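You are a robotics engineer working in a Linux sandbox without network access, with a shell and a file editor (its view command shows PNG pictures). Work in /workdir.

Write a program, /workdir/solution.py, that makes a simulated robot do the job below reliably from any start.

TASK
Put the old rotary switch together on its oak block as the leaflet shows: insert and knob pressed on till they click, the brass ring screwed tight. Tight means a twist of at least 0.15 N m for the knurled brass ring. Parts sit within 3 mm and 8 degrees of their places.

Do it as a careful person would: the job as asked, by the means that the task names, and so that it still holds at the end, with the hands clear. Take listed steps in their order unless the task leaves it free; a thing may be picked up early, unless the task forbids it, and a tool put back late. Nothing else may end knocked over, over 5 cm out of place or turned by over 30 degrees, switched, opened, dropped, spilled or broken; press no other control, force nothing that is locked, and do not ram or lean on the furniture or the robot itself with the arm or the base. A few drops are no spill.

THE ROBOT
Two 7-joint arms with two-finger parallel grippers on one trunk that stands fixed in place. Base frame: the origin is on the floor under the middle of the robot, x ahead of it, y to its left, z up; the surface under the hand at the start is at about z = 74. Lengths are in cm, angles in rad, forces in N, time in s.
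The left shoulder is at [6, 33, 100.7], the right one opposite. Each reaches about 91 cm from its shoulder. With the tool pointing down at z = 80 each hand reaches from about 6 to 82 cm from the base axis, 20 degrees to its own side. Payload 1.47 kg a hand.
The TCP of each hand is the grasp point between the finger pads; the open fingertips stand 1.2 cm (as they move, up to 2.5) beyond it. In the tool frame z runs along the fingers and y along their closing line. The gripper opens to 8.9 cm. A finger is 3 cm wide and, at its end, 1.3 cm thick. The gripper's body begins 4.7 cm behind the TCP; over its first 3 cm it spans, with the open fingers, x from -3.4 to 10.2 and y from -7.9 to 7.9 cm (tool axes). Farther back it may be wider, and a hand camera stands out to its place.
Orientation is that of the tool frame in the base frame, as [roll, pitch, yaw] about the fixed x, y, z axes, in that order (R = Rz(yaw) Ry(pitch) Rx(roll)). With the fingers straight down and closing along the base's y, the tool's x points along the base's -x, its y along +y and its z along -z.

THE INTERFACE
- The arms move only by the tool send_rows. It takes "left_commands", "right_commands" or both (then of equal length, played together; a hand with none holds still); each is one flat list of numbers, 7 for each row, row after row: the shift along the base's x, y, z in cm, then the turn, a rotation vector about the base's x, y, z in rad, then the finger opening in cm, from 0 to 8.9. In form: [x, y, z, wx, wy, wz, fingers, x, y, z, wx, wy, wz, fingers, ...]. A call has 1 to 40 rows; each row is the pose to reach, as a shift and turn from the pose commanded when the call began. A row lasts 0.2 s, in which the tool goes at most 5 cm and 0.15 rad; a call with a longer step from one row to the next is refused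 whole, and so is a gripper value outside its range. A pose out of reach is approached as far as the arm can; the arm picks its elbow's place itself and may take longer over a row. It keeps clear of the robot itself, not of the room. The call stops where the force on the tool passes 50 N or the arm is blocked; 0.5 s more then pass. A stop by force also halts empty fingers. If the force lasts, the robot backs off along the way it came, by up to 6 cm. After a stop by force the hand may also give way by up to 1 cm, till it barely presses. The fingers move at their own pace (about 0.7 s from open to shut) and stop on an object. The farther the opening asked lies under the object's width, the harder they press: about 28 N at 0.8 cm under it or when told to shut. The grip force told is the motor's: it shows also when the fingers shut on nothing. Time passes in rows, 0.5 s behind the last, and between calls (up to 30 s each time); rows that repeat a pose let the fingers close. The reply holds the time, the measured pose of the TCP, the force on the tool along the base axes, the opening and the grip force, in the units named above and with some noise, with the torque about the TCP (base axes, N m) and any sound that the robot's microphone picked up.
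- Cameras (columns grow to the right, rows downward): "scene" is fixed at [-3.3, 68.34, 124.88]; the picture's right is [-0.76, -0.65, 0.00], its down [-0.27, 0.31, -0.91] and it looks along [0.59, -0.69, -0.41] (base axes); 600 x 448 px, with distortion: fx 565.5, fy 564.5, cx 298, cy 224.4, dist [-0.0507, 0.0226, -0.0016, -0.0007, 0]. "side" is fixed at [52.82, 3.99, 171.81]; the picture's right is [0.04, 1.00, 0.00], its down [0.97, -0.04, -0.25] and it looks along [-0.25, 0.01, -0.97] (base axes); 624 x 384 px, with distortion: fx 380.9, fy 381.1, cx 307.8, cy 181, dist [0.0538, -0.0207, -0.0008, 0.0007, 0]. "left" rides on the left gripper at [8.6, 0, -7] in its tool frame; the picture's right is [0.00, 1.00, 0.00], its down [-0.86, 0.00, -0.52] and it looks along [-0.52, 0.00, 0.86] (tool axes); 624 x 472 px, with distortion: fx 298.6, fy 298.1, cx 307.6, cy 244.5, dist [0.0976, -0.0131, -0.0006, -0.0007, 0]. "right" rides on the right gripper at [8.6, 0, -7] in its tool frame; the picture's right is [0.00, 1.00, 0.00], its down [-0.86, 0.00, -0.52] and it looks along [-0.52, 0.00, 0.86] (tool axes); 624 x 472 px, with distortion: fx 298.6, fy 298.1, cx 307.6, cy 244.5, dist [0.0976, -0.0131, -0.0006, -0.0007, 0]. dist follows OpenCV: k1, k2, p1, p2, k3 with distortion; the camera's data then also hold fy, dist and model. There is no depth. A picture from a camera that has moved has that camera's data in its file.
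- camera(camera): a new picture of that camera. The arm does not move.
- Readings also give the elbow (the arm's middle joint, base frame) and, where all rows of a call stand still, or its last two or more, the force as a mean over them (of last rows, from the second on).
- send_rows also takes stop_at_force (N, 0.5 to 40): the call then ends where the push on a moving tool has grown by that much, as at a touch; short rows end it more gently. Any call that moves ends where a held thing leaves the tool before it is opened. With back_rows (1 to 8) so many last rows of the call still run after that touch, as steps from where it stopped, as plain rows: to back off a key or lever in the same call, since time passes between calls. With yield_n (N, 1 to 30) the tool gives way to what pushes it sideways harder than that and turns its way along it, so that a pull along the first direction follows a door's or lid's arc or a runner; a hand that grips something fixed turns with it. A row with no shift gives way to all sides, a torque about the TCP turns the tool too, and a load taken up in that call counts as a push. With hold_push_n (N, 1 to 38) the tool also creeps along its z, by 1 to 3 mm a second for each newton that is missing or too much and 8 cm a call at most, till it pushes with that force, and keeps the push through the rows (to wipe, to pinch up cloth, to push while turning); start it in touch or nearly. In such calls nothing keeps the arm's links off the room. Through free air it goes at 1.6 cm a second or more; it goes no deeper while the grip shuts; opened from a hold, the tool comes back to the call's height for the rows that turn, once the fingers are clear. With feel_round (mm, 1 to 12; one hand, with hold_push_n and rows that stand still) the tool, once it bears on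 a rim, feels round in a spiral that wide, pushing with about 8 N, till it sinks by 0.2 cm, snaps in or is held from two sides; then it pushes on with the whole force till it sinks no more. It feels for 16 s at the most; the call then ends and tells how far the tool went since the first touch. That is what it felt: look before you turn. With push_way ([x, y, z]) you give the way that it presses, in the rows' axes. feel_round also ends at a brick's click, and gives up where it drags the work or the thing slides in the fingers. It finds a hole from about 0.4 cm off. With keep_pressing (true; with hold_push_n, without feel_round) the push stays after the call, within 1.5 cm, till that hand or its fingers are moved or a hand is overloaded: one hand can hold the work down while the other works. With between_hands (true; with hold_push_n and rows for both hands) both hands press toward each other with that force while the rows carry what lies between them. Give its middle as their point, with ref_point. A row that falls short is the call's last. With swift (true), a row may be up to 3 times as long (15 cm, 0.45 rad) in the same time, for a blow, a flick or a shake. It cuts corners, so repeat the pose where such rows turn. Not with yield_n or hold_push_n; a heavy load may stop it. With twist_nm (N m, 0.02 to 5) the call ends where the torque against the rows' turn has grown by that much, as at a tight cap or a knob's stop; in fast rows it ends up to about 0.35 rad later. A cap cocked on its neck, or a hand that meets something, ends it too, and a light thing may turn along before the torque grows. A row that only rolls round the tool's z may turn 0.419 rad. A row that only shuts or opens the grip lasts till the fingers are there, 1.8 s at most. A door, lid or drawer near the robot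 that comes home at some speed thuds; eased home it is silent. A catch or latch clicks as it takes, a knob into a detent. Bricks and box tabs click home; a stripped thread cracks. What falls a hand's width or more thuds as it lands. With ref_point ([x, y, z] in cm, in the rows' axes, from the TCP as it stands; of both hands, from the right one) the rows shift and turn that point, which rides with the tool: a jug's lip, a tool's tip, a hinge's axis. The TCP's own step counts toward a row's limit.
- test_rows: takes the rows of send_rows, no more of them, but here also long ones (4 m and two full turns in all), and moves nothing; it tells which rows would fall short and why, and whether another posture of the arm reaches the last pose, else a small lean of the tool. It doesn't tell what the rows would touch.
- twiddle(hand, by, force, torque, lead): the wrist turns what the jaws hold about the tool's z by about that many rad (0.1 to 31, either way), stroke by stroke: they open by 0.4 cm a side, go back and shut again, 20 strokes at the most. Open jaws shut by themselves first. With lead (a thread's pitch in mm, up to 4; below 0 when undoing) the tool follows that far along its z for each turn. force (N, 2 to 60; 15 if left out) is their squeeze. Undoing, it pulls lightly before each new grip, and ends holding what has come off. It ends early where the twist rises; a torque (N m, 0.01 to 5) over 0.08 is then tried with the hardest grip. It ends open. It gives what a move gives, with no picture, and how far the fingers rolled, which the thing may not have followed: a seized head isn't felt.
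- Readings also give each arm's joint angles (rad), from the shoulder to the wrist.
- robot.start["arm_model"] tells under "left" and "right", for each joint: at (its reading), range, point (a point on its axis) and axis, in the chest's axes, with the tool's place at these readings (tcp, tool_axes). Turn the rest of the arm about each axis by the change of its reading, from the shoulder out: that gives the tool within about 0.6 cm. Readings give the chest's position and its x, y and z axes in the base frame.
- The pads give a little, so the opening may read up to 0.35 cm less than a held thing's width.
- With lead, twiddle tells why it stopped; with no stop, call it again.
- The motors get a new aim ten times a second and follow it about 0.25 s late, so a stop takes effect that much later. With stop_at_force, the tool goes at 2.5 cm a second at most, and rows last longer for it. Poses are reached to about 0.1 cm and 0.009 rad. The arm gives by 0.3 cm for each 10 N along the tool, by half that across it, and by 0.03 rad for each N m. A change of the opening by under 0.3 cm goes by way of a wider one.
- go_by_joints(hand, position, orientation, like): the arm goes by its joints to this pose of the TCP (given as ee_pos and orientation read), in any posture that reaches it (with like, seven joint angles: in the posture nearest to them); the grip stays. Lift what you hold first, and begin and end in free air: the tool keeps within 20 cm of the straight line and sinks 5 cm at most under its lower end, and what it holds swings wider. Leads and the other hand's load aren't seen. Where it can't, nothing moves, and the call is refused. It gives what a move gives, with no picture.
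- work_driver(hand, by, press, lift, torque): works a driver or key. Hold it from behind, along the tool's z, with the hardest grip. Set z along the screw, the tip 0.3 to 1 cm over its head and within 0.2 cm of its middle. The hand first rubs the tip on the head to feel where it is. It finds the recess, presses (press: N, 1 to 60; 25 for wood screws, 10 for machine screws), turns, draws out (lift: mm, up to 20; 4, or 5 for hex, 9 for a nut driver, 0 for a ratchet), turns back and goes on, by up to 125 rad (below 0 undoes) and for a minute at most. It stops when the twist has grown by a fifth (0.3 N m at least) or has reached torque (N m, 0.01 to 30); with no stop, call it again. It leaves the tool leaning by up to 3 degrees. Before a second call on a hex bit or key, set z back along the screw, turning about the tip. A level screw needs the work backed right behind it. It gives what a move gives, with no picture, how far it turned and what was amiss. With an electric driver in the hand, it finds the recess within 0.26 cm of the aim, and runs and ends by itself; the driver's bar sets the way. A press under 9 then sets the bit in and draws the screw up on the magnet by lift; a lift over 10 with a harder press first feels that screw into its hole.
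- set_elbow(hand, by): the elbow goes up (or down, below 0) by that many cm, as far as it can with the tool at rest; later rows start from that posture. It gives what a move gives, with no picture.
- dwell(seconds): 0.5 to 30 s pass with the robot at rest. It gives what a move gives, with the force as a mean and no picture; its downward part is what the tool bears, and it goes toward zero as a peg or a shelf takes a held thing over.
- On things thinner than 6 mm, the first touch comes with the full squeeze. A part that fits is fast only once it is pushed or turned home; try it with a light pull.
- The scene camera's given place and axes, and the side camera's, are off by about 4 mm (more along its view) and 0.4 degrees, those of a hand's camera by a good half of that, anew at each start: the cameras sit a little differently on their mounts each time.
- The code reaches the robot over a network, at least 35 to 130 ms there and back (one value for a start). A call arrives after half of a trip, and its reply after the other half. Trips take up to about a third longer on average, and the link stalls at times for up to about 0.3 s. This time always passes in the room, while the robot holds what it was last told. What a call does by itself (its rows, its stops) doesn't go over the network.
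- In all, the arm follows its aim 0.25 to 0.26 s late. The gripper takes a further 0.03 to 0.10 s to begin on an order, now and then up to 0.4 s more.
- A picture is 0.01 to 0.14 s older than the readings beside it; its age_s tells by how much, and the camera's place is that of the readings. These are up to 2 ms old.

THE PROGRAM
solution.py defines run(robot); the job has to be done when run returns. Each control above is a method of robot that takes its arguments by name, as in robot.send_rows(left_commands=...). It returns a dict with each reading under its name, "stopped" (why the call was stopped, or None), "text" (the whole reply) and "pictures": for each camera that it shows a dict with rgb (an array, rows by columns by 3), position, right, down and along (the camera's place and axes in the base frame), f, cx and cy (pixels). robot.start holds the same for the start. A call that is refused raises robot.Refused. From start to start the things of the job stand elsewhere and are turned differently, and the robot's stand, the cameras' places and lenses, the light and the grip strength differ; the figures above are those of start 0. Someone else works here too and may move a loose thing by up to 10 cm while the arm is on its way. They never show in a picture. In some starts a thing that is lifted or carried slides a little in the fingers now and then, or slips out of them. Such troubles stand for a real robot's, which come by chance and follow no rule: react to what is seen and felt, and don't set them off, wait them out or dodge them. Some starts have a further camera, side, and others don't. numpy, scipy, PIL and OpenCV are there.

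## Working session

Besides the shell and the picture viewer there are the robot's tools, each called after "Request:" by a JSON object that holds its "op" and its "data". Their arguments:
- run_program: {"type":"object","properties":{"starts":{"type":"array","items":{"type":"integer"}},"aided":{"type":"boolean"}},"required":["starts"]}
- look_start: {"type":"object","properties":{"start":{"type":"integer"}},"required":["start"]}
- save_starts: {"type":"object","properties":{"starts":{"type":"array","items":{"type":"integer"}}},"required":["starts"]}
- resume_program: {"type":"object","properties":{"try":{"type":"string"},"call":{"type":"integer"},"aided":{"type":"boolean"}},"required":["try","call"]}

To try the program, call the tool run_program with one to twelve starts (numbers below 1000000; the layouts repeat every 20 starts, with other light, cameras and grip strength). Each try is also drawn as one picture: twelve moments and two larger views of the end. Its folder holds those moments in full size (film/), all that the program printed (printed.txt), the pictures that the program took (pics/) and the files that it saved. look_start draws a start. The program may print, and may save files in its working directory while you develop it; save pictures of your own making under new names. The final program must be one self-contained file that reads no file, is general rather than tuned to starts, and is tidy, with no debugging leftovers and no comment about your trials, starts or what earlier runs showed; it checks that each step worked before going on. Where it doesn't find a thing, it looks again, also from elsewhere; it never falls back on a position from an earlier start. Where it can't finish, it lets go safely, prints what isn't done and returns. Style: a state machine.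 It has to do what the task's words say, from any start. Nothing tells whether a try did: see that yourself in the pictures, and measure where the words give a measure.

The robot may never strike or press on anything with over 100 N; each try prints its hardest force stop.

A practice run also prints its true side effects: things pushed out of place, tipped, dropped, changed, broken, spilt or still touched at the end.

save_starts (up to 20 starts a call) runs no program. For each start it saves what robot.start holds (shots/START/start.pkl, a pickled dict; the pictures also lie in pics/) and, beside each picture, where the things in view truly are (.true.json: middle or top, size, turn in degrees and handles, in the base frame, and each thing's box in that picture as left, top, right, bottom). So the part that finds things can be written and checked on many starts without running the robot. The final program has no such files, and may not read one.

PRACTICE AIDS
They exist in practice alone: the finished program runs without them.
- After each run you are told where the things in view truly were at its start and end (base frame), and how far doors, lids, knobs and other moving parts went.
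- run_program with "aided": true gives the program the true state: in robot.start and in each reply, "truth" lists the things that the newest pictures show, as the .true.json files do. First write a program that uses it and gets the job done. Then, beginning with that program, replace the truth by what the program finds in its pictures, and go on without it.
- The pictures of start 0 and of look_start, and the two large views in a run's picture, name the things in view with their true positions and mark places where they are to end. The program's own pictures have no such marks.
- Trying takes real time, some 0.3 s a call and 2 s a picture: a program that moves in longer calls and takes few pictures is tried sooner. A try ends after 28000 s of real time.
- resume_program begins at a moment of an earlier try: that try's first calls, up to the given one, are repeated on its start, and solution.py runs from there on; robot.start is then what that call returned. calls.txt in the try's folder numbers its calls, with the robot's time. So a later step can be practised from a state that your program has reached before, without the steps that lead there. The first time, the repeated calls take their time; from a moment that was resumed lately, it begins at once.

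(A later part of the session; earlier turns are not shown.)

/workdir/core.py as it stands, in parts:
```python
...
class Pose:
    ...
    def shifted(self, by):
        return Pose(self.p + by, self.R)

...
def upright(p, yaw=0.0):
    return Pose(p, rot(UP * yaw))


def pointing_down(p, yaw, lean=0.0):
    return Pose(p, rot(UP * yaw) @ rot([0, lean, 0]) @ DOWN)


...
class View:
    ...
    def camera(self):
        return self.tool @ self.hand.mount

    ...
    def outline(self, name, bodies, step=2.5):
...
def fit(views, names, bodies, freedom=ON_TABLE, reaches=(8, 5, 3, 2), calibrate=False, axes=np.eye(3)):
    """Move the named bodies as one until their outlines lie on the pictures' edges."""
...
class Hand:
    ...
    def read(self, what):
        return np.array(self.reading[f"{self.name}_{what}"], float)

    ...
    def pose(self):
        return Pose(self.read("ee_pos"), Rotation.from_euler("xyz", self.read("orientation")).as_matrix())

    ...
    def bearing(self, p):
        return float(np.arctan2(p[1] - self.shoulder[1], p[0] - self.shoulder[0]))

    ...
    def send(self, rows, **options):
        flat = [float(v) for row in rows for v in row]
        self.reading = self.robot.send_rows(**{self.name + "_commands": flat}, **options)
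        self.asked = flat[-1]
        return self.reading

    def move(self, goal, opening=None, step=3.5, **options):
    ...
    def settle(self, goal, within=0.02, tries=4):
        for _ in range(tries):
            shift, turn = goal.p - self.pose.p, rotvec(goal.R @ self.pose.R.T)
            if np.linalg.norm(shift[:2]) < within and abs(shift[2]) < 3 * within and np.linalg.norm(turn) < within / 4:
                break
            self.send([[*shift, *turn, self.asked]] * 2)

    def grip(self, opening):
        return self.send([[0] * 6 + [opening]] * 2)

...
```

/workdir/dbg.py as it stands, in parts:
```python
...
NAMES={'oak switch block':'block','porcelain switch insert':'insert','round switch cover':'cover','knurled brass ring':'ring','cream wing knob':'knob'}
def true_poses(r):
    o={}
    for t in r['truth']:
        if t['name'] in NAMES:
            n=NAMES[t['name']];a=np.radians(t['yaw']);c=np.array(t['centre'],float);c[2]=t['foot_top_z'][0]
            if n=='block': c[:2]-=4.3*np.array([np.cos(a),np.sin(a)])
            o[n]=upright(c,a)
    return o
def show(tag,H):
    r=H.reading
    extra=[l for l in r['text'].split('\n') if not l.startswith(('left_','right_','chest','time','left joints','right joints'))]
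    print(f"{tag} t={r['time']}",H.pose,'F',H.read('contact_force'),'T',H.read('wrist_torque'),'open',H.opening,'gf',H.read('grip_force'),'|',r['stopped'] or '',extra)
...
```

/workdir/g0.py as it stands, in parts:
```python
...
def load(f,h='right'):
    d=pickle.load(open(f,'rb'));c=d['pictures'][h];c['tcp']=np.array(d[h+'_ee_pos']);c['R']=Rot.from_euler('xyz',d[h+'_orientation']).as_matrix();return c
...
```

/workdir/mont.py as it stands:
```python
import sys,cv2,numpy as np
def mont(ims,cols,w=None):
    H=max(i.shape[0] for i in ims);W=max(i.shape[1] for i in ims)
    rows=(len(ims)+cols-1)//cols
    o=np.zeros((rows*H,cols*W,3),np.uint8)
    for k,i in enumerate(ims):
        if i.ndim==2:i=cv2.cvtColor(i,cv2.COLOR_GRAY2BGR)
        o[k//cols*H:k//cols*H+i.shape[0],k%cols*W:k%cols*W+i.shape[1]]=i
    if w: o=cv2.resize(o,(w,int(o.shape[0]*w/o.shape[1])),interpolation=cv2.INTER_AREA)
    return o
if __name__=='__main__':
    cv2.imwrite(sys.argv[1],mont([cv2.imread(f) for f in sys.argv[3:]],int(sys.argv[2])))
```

View /workdir/tmp/a.png

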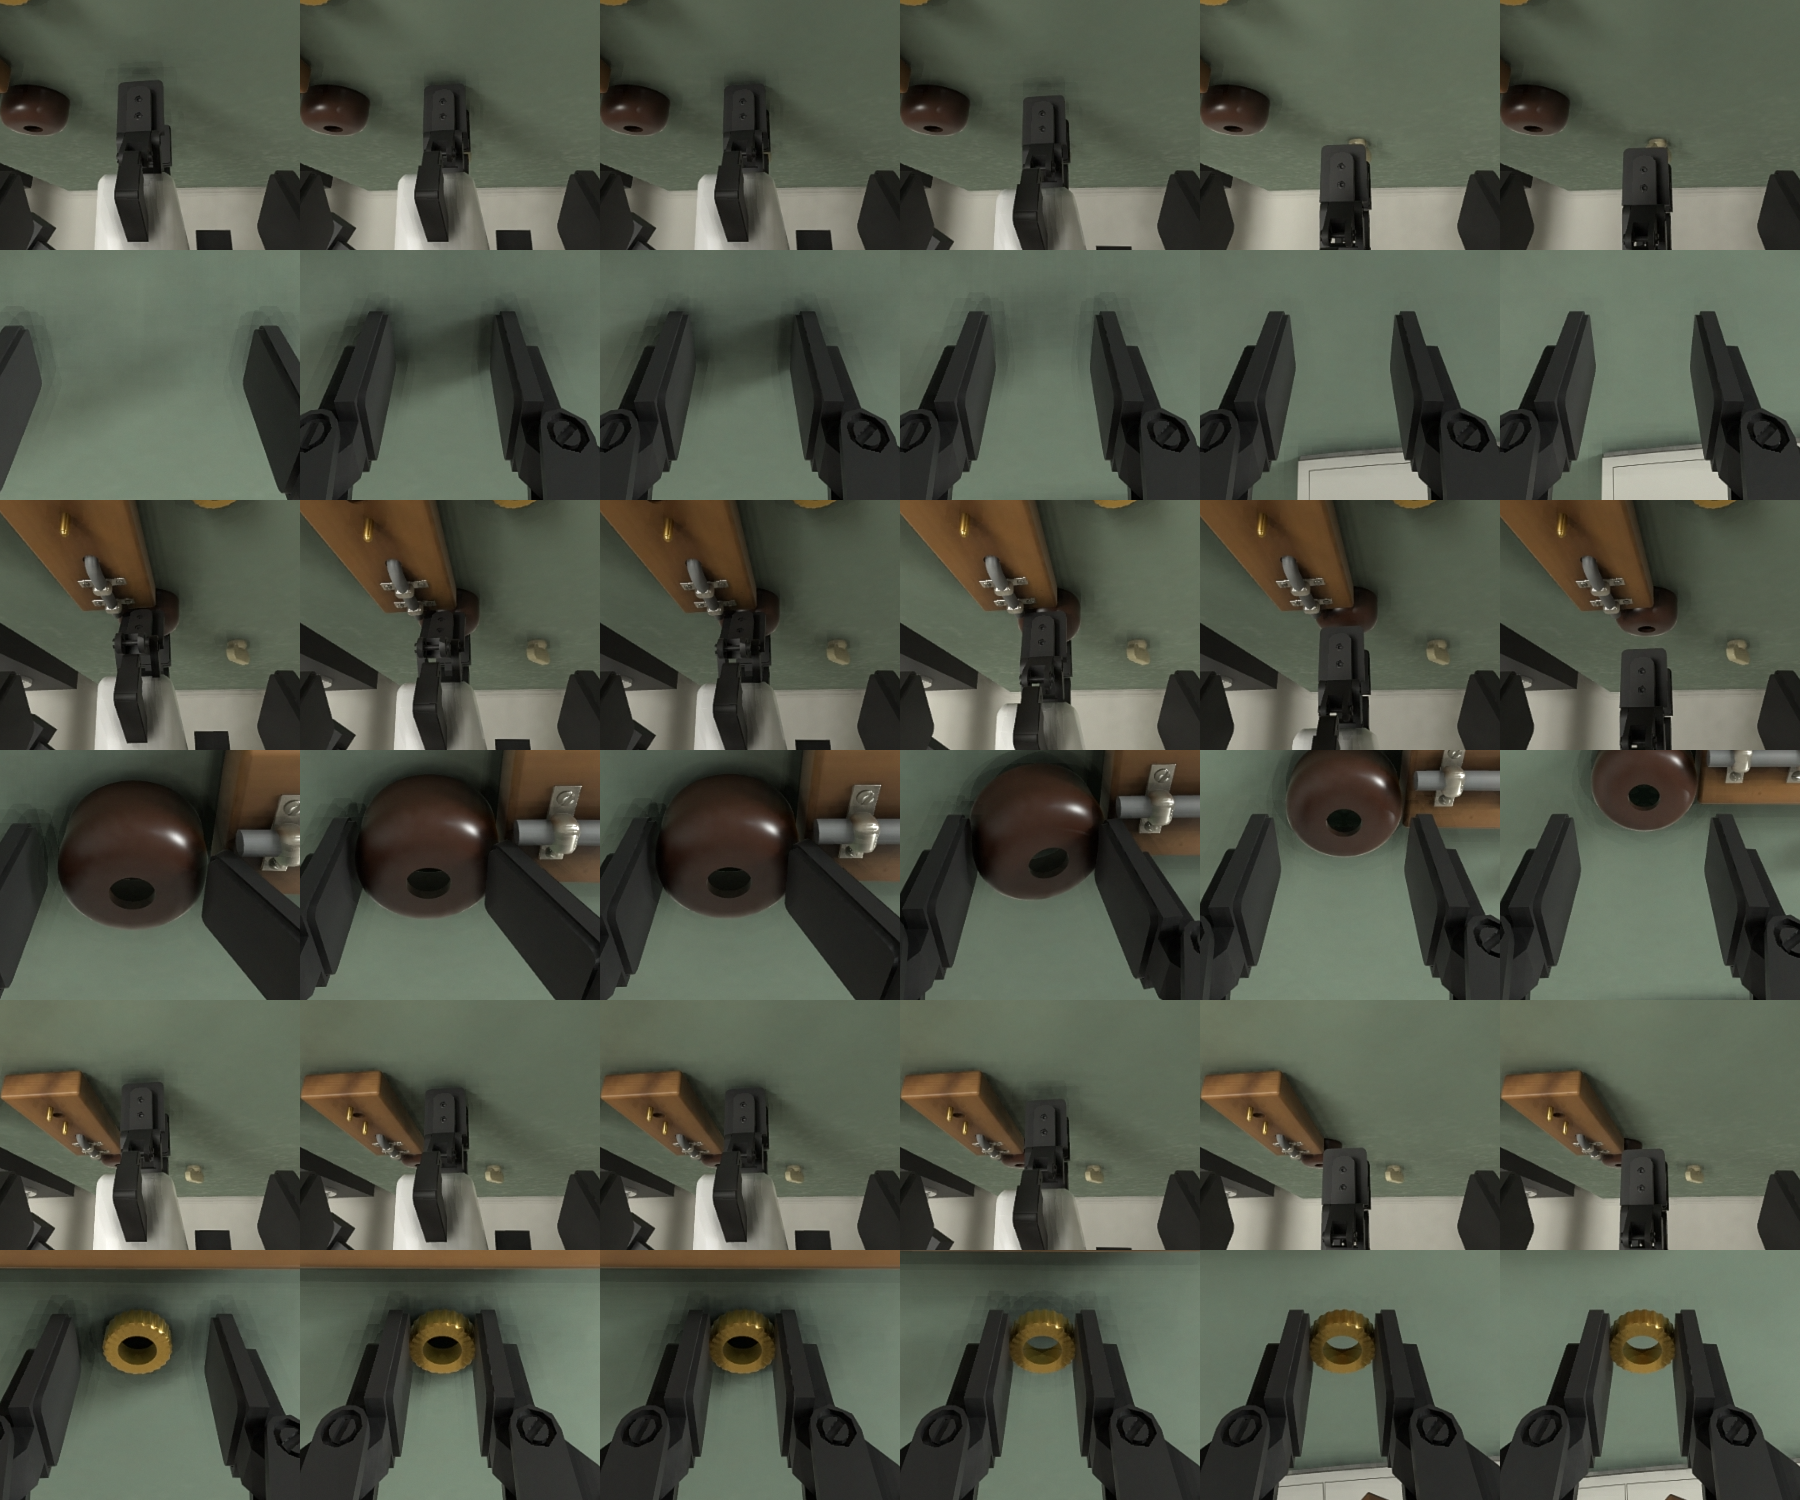

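```bash
cd /workdir; grep -n -B3 -A4 twiddle runs/005_start0/calls.txt | head -40
cat >> dbg.py <<'E'
def resumed(robot):
    s=dict(robot.start)
    s['arm_model']={'left':{'point':[[6,33,0]]},'right':{'point':[[6,-33,0]]}}
    s['pictures']={h:robot.camera(camera=h)['pictures'][h] for h in('left','right')}
    if 'right_ee_pos' not in s: s.update({k:v for k,v in robot.dwell(seconds=.5).items() if k!='pictures'})
    robot.start=s
E
cat > exp3.py <<'E'

def tr(H):
    t={NAMES[x['name']]:(x['centre'],x['yaw'],x['tilt']) for x in H.reading['truth'] if x['name'] in NAMES}
    print('      ',{k:t.get(k) for k in('block','cover','ring')})
def run(robot):
    resumed(robot)
    H=Hand(robot,'right')
    show('start',H);print(H.read('joint angles'),H.wrist_now);tr(H)
    z=H.pose.p[2]
    c=true_poses(H.reading)['ring'].p
    for stroke in range(3):
        g=pointing_down([c[0],c[1],81.45],H.bearing(c)+np.pi+2.2)
        H.grip(4.0);H.move(g.shifted([0,0,.1]));H.settle(g);H.grip(0);show('gripped',H);tr(H)
        H.send([[0,0,0,0,0,0,0]]*8,hold_push_n=15);show('pushed',H);tr(H)
        for k in range(16):
            H.send([[0,0,0,0,0,-.1,0],[0,0,0,0,0,-.2,0],[0,0,0,0,0,-.2,0]]);show(f'turn{k}',H);tr(H)
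            if 'crack' in H.reading['text']:return
E
cat core.py dbg.py exp3.py > solution.py
```

```text
124-124 161.1 s send_rows
125-125 161.2 s camera
126-126 162.3 s send_rows
127:127 168.2 s twiddle
128-128 168.3 s camera
129:129 229.9 s twiddle
130-130 230.0 s camera
131:131 289.8 s twiddle
132-132 290.0 s camera
133-133 291.6 s send_rows
134-134 296.6 s send_rows
135-135 301.7 s send_rows
```

Request:
{"op": "resume_program", "data": {"try": "runs/005_start0", "call": 131, "aided": true}}

```text
start 0: the program ran to its end; ended at 414 s after 72 calls; force stops 0; side effects: none; picture: runs/007_start0/film.png
truly, at the start (base frame, cm): oak switch block middle [35.3, 6.5, 75.5], turned -89.0 degrees; round switch cover middle [47.0, -7.0, 75.3], turned -103.0 degrees; porcelain switch insert middle [27.0, 9.2, 76.4], turned 18.0 degrees; knurled brass ring middle [42.3, 6.8, 74.4], turned -22.0 degrees; cream wing knob middle [46.7, -18.6, 75.2], turned 126.0 degrees; switch leaflet middle [70.2, 11.7, 87.3], turned -81.0 degrees
truly, at the end (base frame, cm): oak switch block middle [26.6, 13.0, 75.5], turned 124.0 degrees; round switch cover middle [29.0, 9.4, 77.4], turned 20.0 degrees; porcelain switch insert middle [29.0, 9.4, 78.5], turned -56.0 degrees; knurled brass ring middle [29.0, 9.4, 79.2], turned 58.0 degrees; cream wing knob middle [46.7, -18.6, 75.2], turned 126.0 degrees; switch leaflet middle [70.2, 11.7, 87.3], turned -81.0 degrees; two-hole fuse cover middle [35.0, 56.0, 75.8], turned -8.0 degrees; porcelain fuse cap middle [49.0, 59.0, 75.6], turned 90.0 degrees
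6 t=402.9 <[35.2  10.49 76.61] yaw -78.6 z [0.  0.3]> F [0.2 0.5 0.8] T [ 0.   -0.02  0.02] open 0.01 gf 23.1 |  ['heard: snap']
       {'block': ([26.6, 13.0, 75.5], 124.0, 0), 'cover': ([29.0, 9.4, 77.4], 20.0, 0), 'ring': ([29.0, 9.4, 79.2], 58.0, 0)}
turn7 t=404.2 <[35.3  10.51 76.74] yaw -90.0 z [0.1 0.3]> F [0.7 0.3 0. ] T [ 0.    0.03 -0.01] open 0.01 gf 22.5 |  []
       {'block': ([26.6, 13.0, 75.5], 124.0, 0), 'cover': ([29.0, 9.4, 77.4], 20.0, 0), 'ring': ([29.0, 9.4, 79.2], 58.0, 0)}
turn8 t=405.4 <[35.28 10.56 76.65] yaw -101.3 z [0.2 0.4]> F [-0.3  0.4 -0.1] T [-0.02  0.04  0.01] open 0.01 gf 23.1 |  []
       {'block': ([26.6, 13.0, 75.5], 124.0, 0), 'cover': ([29.0, 9.4, 77.4], 20.0, 0), 'ring': ([29.0, 9.4, 79.2], 58.0, 0)}
turn9 t=406.7 <[35.17 10.47 76.73] yaw -112.8 z [0.1 0.4]> F [-0.1 -0.2  1.1] T [ 0.   -0.05  0.05] open 0.01 gf 22.3 |  []
       {'block': ([26.6, 13.0, 75.5], 124.0, 0), 'cover': ([29.0, 9.4, 77.4], 20.0, 0), 'ring': ([29.0, 9.4, 79.2], 58.0, 0)}
turn10 t=407.9 <[35.23 10.4  76.74] yaw -124.1 z [0.3 0.3]> F [-0.6 -0.6 -0.1] T [-0.04  0.04  0.  ] open 0.01 gf 22.7 |  []
       {'block': ([26.6, 13.0, 75.5], 124.0, 0), 'cover': ([29.0, 9.4, 77.4], 20.0, 0), 'ring': ([29.0, 9.4, 79.2], 58.0, 0)}
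turn11 t=409.2 <[35.18 10.45 76.74] yaw -135.8 z [0.2 0.3]> F [-0.1 -0.2  0.5] T [-0.01  0.   -0.03] open 0.01 gf 22.6 |  []
       {'block': ([26.6, 13.0, 75.5], 124.0, 0), 'cover': ([29.0, 9.4, 77.4], 20.0, 0), 'ring': ([29.0, 9.4, 79.2], 58.0, 0)}
turn12 t=410.4 <[35.21 10.43 76.74] yaw -146.9 z [0.3 0.3]> F [ 0.2 -0.1  1.1] T [-0.03  0.    0.  ] open 0.01 gf 22.8 |  []
       {'block': ([26.6, 13.0, 75.5], 124.0, 0), 'cover': ([29.0, 9.4, 77.4], 20.0, 0), 'ring': ([29.0, 9.4, 79.2], 58.0, 0)}
turn13 t=411.6 <[35.19 10.41 76.71] yaw -158.9 z [0.2 0.2]> F [-0.5  0.6 -0.1] T [-0.02 -0.01  0.02] open 0.01 gf 23.2 |  []
       {'block': ([26.6, 13.0, 75.5], 124.0, 0), 'cover': ([29.0, 9.4, 77.4], 20.0, 0), 'ring': ([29.0, 9.4, 79.2], 58.0, 0)}
turn14 t=412.9 <[35.24 10.36 76.65] yaw -170.0 z [0.3 0.1]> F [ 0.7 -0.3 -0.7] T [0.   0.   0.02] open 0.01 gf 23.2 |  []
       {'block': ([26.6, 13.0, 75.5], 124.0, 0), 'cover': ([29.0, 9.4, 77.4], 20.0, 0), 'ring': ([29.0, 9.4, 79.2], 58.0, 0)}
turn15 t=414.1 <[35.3  10.37 76.66] yaw 178.5 z [0.3 0.2]> F [-0.6  0.3 -0.7] T [0.02 0.01 0.03] open 0.01 gf 23.3 |  []
       {'block': ([26.6, 13.0, 75.5], 124.0, 0), 'cover': ([29.0, 9.4, 77.4], 20.0, 0), 'ring': ([29.0, 9.4, 79.2], 58.0, 0)}
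```

```bash
cd /workdir; cut -c1-220 $(ls -d runs/* | tail -1)/printed.txt | head -80
```

```text
start t=312.3 <[35.36 10.54 82.3 ] yaw -141.1 z [-0.3  0. ]> F [-0.9  0.2  0.4] T [ 0.05 -0.06  0.  ] open 0.28 gf 25.4 | the grip shut on nothing ['fingers rolled: 3.142', 'strokes: 2', 'stopped: the grip shut on nothin
[ 1.155  0.377 -0.192  1.997  0.106  0.778  0.222] -0.29852663881991326
       {'block': ([31.8, 7.7, 75.5], -141.0, 0), 'cover': ([35.2, 10.4, 77.4], 114.0, 0), 'ring': ([35.2, 10.4, 79.2], -154.0, 0)}
gripped t=320.1 <[35.21 10.4  81.44] yaw 2.0 z [0.2 0.1]> F [ 0.3  0.1 -1.6] T [-0.04  0.02  0.03] open 2.56 gf 28.1 |  []
       {'block': ([31.8, 7.7, 75.5], -141.0, 0), 'cover': ([35.2, 10.4, 77.4], 114.0, 0), 'ring': ([35.2, 10.4, 79.2], -154.0, 0)}
pushed t=322.4 <[35.33 10.54 81.24] yaw 2.2 z [ 0.2 -0. ]> F [-1.6 -5.6 15.3] T [-0.12  0.08  0.04] open 2.56 gf 27.6 |  []
       {'block': ([31.9, 7.9, 75.5], -141.0, 0), 'cover': ([35.3, 10.5, 77.4], 114.0, 0), 'ring': ([35.3, 10.5, 79.2], -154.0, 0)}
turn0 t=323.6 <[35.33 10.54 81.24] yaw -8.9 z [0.2 0. ]> F [-1.1 -3.1 13. ] T [-0.2   0.13  0.15] open 2.56 gf 28.0 |  []
       {'block': ([31.9, 7.9, 75.5], -141.0, 0), 'cover': ([35.3, 10.6, 77.4], 114.0, 0), 'ring': ([35.3, 10.6, 79.2], -165.0, 0)}
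turn1 t=325.1 <[35.33 10.56 81.23] yaw -20.3 z [ 0.2 -0. ]> F [-2.1 -6.4 15.9] T [-0.12  0.04  0.18] open 2.56 gf 27.8 |  []
       {'block': ([31.9, 7.9, 75.5], -142.0, 0), 'cover': ([35.3, 10.6, 77.4], 114.0, 0), 'ring': ([35.3, 10.6, 79.2], -177.0, 0)}
turn2 t=326.3 <[35.33 10.82 81.21] yaw -31.7 z [0.1 0.2]> F [-0.8 -0.8 13.5] T [-0.13  0.03  0.21] open 2.56 gf 27.7 |  []
       {'block': ([31.7, 8.4, 75.5], -146.0, 0), 'cover': ([35.3, 10.9, 77.4], 110.0, 0), 'ring': ([35.3, 10.9, 79.2], 172.0, 0)}
turn3 t=327.5 <[35.46 10.66 81.22] yaw -43.1 z [0.1 0.4]> F [ 0.4 -0.2 12.1] T [-0.14  0.14  0.18] open 2.55 gf 27.9 |  []
       {'block': ([31.7, 8.4, 75.5], -146.0, 0), 'cover': ([35.3, 10.9, 77.4], 110.0, 0), 'ring': ([35.3, 10.9, 79.2], 169.0, 0)}
turn4 t=328.8 <[35.53 10.49 81.21] yaw -54.8 z [0.2 0.2]> F [ 0.3 -3.8 15.4] T [-0.21  0.15  0.12] open 2.52 gf 27.9 |  []
       {'block': ([31.7, 8.5, 75.5], -146.0, 0), 'cover': ([35.3, 10.9, 77.4], 110.0, 0), 'ring': ([35.3, 10.9, 79.2], 169.0, 0)}
turn5 t=330.0 <[35.39 10.81 81.22] yaw -66.2 z [-0.   0.6]> F [ 0.1  1.2 12.9] T [-0.05  0.01  0.23] open 2.52 gf 28.0 |  []
       {'block': ([31.4, 9.3, 75.5], -153.0, 0), 'cover': ([35.2, 11.3, 77.4], 102.0, 0), 'ring': ([35.2, 11.3, 79.2], 158.0, 0)}
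turn6 t=331.2 <[35.33 10.82 81.23] yaw -77.5 z [0.1 0.4]> F [-1.5  1.9 11.5] T [0.06 0.14 0.23] open 2.52 gf 28.0 |  []
       {'block': ([31.3, 9.5, 75.5], -154.0, 0), 'cover': ([35.2, 11.3, 77.4], 101.0, 0), 'ring': ([35.2, 11.3, 79.2], 149.0, 0)}
turn7 t=332.5 <[35.33 10.81 81.23] yaw -88.8 z [0.2 0.5]> F [-0.6  2.8 10.5] T [0.05 0.15 0.22] open 2.52 gf 27.8 |  []
       {'block': ([31.2, 10.1, 75.5], -163.0, 0), 'cover': ([35.3, 11.3, 77.4], 92.0, 0), 'ring': ([35.3, 11.3, 79.2], 137.0, 0)}
turn8 t=333.7 <[35.36 10.84 81.23] yaw -100.4 z [0.3 0.7]> F [-0.9  0.3 10.9] T [0.07 0.13 0.24] open 2.52 gf 27.9 |  []
       {'block': ([31.2, 10.9, 75.5], -174.0, 0), 'cover': ([35.5, 11.4, 77.4], 81.0, 0), 'ring': ([35.5, 11.4, 79.2], 126.0, 0)}
turn9 t=335.0 <[35.44 10.84 81.2 ] yaw -111.9 z [0.4 0.8]> F [ 1.7  1.8 11.9] T [0.08 0.   0.35] open 2.52 gf 27.3 |  []
       {'block': ([31.4, 11.7, 75.5], 176.0, 0), 'cover': ([35.6, 11.4, 77.4], 71.0, 0), 'ring': ([35.6, 11.4, 79.2], 115.0, 0)}
turn10 t=336.2 <[35.49 10.82 81.19] yaw -123.3 z [0.4 0.7]> F [ 1.3  1.2 12. ] T [-0.05 -0.13  0.15] open 2.52 gf 27.9 |  []
       {'block': ([31.6, 12.3, 75.5], 166.0, 0), 'cover': ([35.8, 11.3, 77.4], 61.0, 0), 'ring': ([35.8, 11.3, 79.1], 104.0, 0)}
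turn11 t=337.5 <[35.5  10.77 81.19] yaw -134.8 z [0.5 0.6]> F [ 1.9  1.1 10.4] T [-0.13 -0.04  0.23] open 2.52 gf 28.1 |  []
       {'block': ([32.0, 12.9, 75.5], 156.0, 0), 'cover': ([35.9, 11.2, 77.4], 51.0, 0), 'ring': ([35.9, 11.2, 79.2], 92.0, 0)}
turn12 t=338.7 <[35.54 10.81 81.19] yaw -146.3 z [0.4 0.4]> F [ 0.7 -0.7 15.5] T [-0.06 -0.09  0.27] open 2.52 gf 27.9 |  []
       {'block': ([32.4, 13.5, 75.5], 146.0, 0), 'cover': ([36.0, 11.1, 77.4], 41.0, 0), 'ring': ([36.0, 11.1, 79.1], 81.0, 0)}
turn13 t=339.9 <[35.47 10.81 81.19] yaw -157.9 z [0.6 0.6]> F [ 2.   2.6 11. ] T [-0.15 -0.03  0.22] open 2.52 gf 28.2 |  []
       {'block': ([32.9, 14.1, 75.5], 135.0, 0), 'cover': ([36.0, 11.0, 77.4], 30.0, 0), 'ring': ([36.0, 11.0, 79.1], 70.0, 0)}
turn14 t=341.2 <[35.42 10.74 81.21] yaw -169.3 z [0.5 0.4]> F [ 1.2  0.3 11.4] T [-0.14 -0.04  0.24] open 2.52 gf 27.7 |  []
       {'block': ([33.5, 14.4, 75.5], 125.0, 0), 'cover': ([36.0, 10.9, 77.4], 20.0, 0), 'ring': ([36.0, 10.9, 79.1], 58.0, 0)}
turn15 t=342.4 <[35.41 10.74 81.21] yaw 179.2 z [0.6 0.3]> F [ 2.3  0.9 11.6] T [-0.15 -0.03  0.21] open 2.52 gf 27.8 |  []
       {'block': ([34.3, 14.7, 75.5], 114.0, 0), 'cover': ([36.0, 10.7, 77.4], 9.0, 0), 'ring': ([36.0, 10.7, 79.1], 47.0, 0)}
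gripped t=355.9 <[35.22 10.48 81.33] yaw 2.5 z [-0.3  0.2]> F [ 0.4 -0.3  0.8] T [ 0.   -0.01 -0.02] open 0.0 gf 22.6 |  []
       {'block': ([29.2, 15.5, 75.5], 122.0, 0), 'cover': ([31.4, 11.9, 77.4], 17.0, 0), 'ring': ([31.4, 11.9, 79.2], 55.0, 0)}
pushed t=358.2 <[35.33 10.59 78.43] yaw 2.6 z [-0.4  0.2]> F [-4.4 -7.2 18.8] T [-0.2   0.2   0.08] open 0.0 gf 22.3 |  []
       {'block': ([28.9, 15.6, 75.5], 121.0, 0), 'cover': ([31.1, 11.9, 77.4], 16.0, 0), 'ring': ([31.1, 11.9, 79.2], 54.0, 0)}
turn0 t=359.4 <[35.47 10.53 78.4 ] yaw -9.0 z [-0.1  0.6]> F [-2.2 -5.3 16.8] T [-0.15  0.21  0.09] open 0.0 gf 22.1 |  []
       {'block': ([28.9, 15.6, 75.5], 121.0, 0), 'cover': ([31.1, 11.9, 77.4], 16.0, 0), 'ring': ([31.1, 11.9, 79.2], 54.0, 0)}
turn1 t=360.6 <[35.55 10.5  78.41] yaw -20.4 z [-0.1  0.5]> F [ 0.2 -5.  15.3] T [-0.14  0.16  0.04] open 0.0 gf 22.2 |  []
       {'block': ([28.9, 15.6, 75.5], 121.0, 0), 'cover': ([31.1, 11.9, 77.4], 16.0, 0), 'ring': ([31.1, 11.9, 79.2], 54.0, 0)}
turn2 t=361.9 <[35.55 10.49 78.41] yaw -32.1 z [0.1 0.3]> F [ 1.8 -7.4 16.3] T [-0.15  0.14  0.17] open 0.0 gf 22.0 |  []
       {'block': ([28.9, 15.6, 75.5], 121.0, 0), 'cover': ([31.1, 11.9, 77.4], 16.0, 0), 'ring': ([31.1, 11.9, 79.2], 54.0, 0)}
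turn3 t=363.1 <[35.51 10.47 78.41] yaw -43.5 z [0.2 0.4]> F [ 0.7 -7.5 14.6] T [-0.14  0.17  0.09] open 0.0 gf 22.8 |  []
       {'block': ([28.9, 15.6, 75.5], 121.0, 0), 'cover': ([31.1, 11.9, 77.4], 16.0, 0), 'ring': ([31.1, 11.9, 79.2], 54.0, 0)}
turn4 t=364.3 <[35.52 10.51 78.41] yaw -54.9 z [0.3 0.3]> F [ 0.5 -6.4 16.7] T [-0.09  0.13  0.15] open 0.0 gf 22.8 |  []
       {'block': ([28.9, 15.6, 75.5], 121.0, 0), 'cover': ([31.1, 11.9, 77.4], 16.0, 0), 'ring': ([31.1, 11.9, 79.2], 54.0, 0)}
turn5 t=365.5 <[35.56 10.54 78.4 ] yaw -66.0 z [0.5 0.4]> F [-1.  -7.8 18.6] T [-0.14  0.18  0.07] open 0.0 gf 22.7 |  []
       {'block': ([28.9, 15.6, 75.5], 121.0, 0), 'cover': ([31.1, 11.9, 77.4], 16.0, 0), 'ring': ([31.1, 11.9, 79.2], 54.0, 0)}
turn6 t=366.8 <[35.6  10.58 78.42] yaw -77.8 z [0.6 0.5]> F [ 0.1 -6.5 17.3] T [-0.13  0.09  0.11] open 0.0 gf 22.7 |  []
       {'block': ([28.9, 15.6, 75.5], 121.0, 0), 'cover': ([31.1, 11.9, 77.4], 16.0, 0), 'ring': ([31.1, 11.9, 79.2], 54.0, 0)}
turn7 t=368.0 <[35.64 10.56 78.42] yaw -89.1 z [0.7 0.5]> F [-1.3 -5.3 17.1] T [-0.11  0.09  0.13] open 0.0 gf 22.5 |  []
       {'block': ([28.9, 15.6, 75.5], 121.0, 0), 'cover': ([31.1, 11.9, 77.4], 16.0, 0), 'ring': ([31.1, 11.9, 79.2], 54.0, 0)}
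turn8 t=369.2 <[35.71 10.59 78.42] yaw -100.6 z [0.3 0.6]> F [ 0.7 -5.5 16.9] T [-0.03  0.28  0.1 ] open 0.0 gf 22.5 |  []
       {'block': ([29.1, 15.9, 75.5], 119.0, 0), 'cover': ([31.2, 12.1, 77.4], 14.0, 0), 'ring': ([31.2, 12.1, 79.2], 52.0, 0)}
turn9 t=370.5 <[35.66 10.59 78.42] yaw -112.1 z [0.4 0.6]> F [ 0.4 -4.1 16.6] T [0.05 0.26 0.11] open 0.0 gf 22.2 |  []
       {'block': ([29.4, 16.4, 75.5], 116.0, 0), 'cover': ([31.2, 12.6, 77.4], 11.0, 0), 'ring': ([31.2, 12.6, 79.2], 49.0, 0)}
turn10 t=371.7 <[35.62 10.53 78.42] yaw -123.7 z [0.6 0.3]> F [-0.6 -5.  16.7] T [-0.06  0.11  0.12] open 0.0 gf 22.4 |  []
       {'block': ([29.4, 16.4, 75.5], 116.0, 0), 'cover': ([31.2, 12.6, 77.4], 11.0, 0), 'ring': ([31.2, 12.6, 79.2], 49.0, 0)}
turn11 t=373.0 <[35.62 10.49 78.42] yaw -135.3 z [0.6 0.1]> F [-0.8 -5.6 16.5] T [-0.09  0.14  0.1 ] open 0.0 gf 22.6 |  []
       {'block': ([29.4, 16.4, 75.5], 116.0, 0), 'cover': ([31.2, 12.6, 77.4], 11.0, 0), 'ring': ([31.2, 12.6, 79.2], 49.0, 0)}
turn12 t=374.2 <[35.64 10.42 78.42] yaw -146.5 z [ 0.1 -0. ]> F [ 1.8 -6.8 17.3] T [-0.19  0.16  0.13] open 0.0 gf 22.5 |  []
       {'block': ([29.4, 16.4, 75.5], 116.0, 0), 'cover': ([31.2, 12.6, 77.4], 11.0, 0), 'ring': ([31.2, 12.6, 79.2], 49.0, 0)}
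turn13 t=375.4 <[35.63 10.34 78.43] yaw -157.9 z [ 0.5 -0.2]> F [ 0.5 -7.9 17.3] T [-0.15  0.21  0.12] open 0.0 gf 22.6 |  []
       {'block': ([29.4, 16.4, 75.5], 116.0, 0), 'cover': ([31.2, 12.6, 77.4], 11.0, 0), 'ring': ([31.2, 12.6, 79.2], 49.0, 0)}
turn14 t=376.7 <[35.59 10.38 78.42] yaw -169.6 z [-0.1 -0.1]> F [-0.5 -6.8 17.4] T [-0.13  0.2   0.11] open 0.0 gf 22.5 |  []
       {'block': ([29.4, 16.4, 75.5], 116.0, 0), 'cover': ([31.2, 12.6, 77.4], 11.0, 0), 'ring': ([31.2, 12.6, 79.2], 49.0, 0)}
turn15 t=377.9 <[35.48 10.37 78.39] yaw 179.3 z [0. 0.]> F [-1.3 -7.1 17.9] T [-0.06  0.18  0.14] open 0.0 gf 21.9 |  []
       {'block': ([29.4, 16.5, 75.5], 116.0, 0), 'cover': ([31.2, 12.6, 77.4], 11.0, 0), 'ring': ([31.2, 12.6, 79.2], 49.0, 0)}
gripped t=392.1 <[35.23 10.38 81.43] yaw 1.8 z [-0.5  0. ]> F [-0.4 -0.2 -0.3] T [-0.04 -0.01 -0.02] open 0.01 gf 23.0 |  []
       {'block': ([26.6, 13.0, 75.5], 124.0, 0), 'cover': ([29.0, 9.4, 77.4], 19.0, 0), 'ring': ([29.0, 9.4, 79.1], 57.0, 0)}
pushed t=394.3 <[35.21 10.4  76.63] yaw 1.8 z [-0.5  0. ]> F [-0.1  0.  -0.1] T [0.   0.02 0.01] open 0.01 gf 22.9 |  []
       {'block': ([26.6, 13.0, 75.5], 124.0, 0), 'cover': ([29.0, 9.4, 77.4], 19.0, 0), 'ring': ([29.0, 9.4, 79.1], 57.0, 0)}
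turn0 t=395.5 <[35.21 10.36 76.7 ] yaw -9.5 z [-0.5  0.1]> F [-0.6  0.1 -0.7] T [-0.02  0.01  0.01] open 0.01 gf 22.9 |  []
```

```bash
cd /workdir; cat > off.py <<'E'
import pickle,glob,sys,os
import numpy as np,cv2
from mont import mont
class FH:
    def __init__(s,m): s.mount=m
def loadv(M,f,hand=None):
    d=pickle.load(open(f,'rb'))
    h=hand or FH(M.Pose(*d['mount']))
    v=M.View(d,h,M.Pose(*d['tool']),d['opening']);v.truth=d.get('truth');v.d=d
    return v
NAMES={'oak switch block':'block','porcelain switch insert':'insert','round switch cover':'cover','knurled brass ring':'ring','cream wing knob':'knob'}
def tposes(M,truth):
    o={}
    for t in truth:
        if t['name'] in NAMES:
            n=NAMES[t['name']];a=np.radians(t['yaw']);c=np.array(t['centre'],float);c[2]=t['foot_top_z'][0]
            if n=='block': c[:2]-=4.3*np.array([np.cos(a),np.sin(a)])
            o[n]=M.upright(c,a)
    return o
def draw(v,names,B,n=450,pad=16):
    u=np.vstack([v.outline(k,B)[1] for k in names])
    if not len(u): return np.zeros((n,n,3),np.uint8)
    lo=u.min(0);hi=u.max(0);m=(lo+hi)/2;k=n/((hi-lo).max()+pad)
    A=np.array([[k,0,n/2-k*m[0]],[0,k,n/2-k*m[1]]])
    im=cv2.warpAffine(np.ascontiguousarray(v.rgb[...,::-1]),A,(n,n),flags=cv2.INTER_CUBIC)
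    for q in u: cv2.circle(im,tuple(np.round((A@[*q,1])*8).astype(int).tolist()),9,(255,0,255),-1,cv2.LINE_AA,3)
    return im
E
python3 - <<'E'
import core as M
from off import *
V=[loadv(M,f'runs/006_start0/knob_v{k}.pkl') for k in range(6)]
B=tposes(M,V[0].truth);B,q=M.fit(V,['knob'],B);print(q,B['knob'])
cv2.imwrite('tmp/a.png',mont([draw(v,['knob'],B,600)[::-1,::-1] for v in V],3))
E
```

```text
0.7418803418803419 <[ 46.704 -18.618  74.   ] yaw 126.7 z [-0.  0.]>
```

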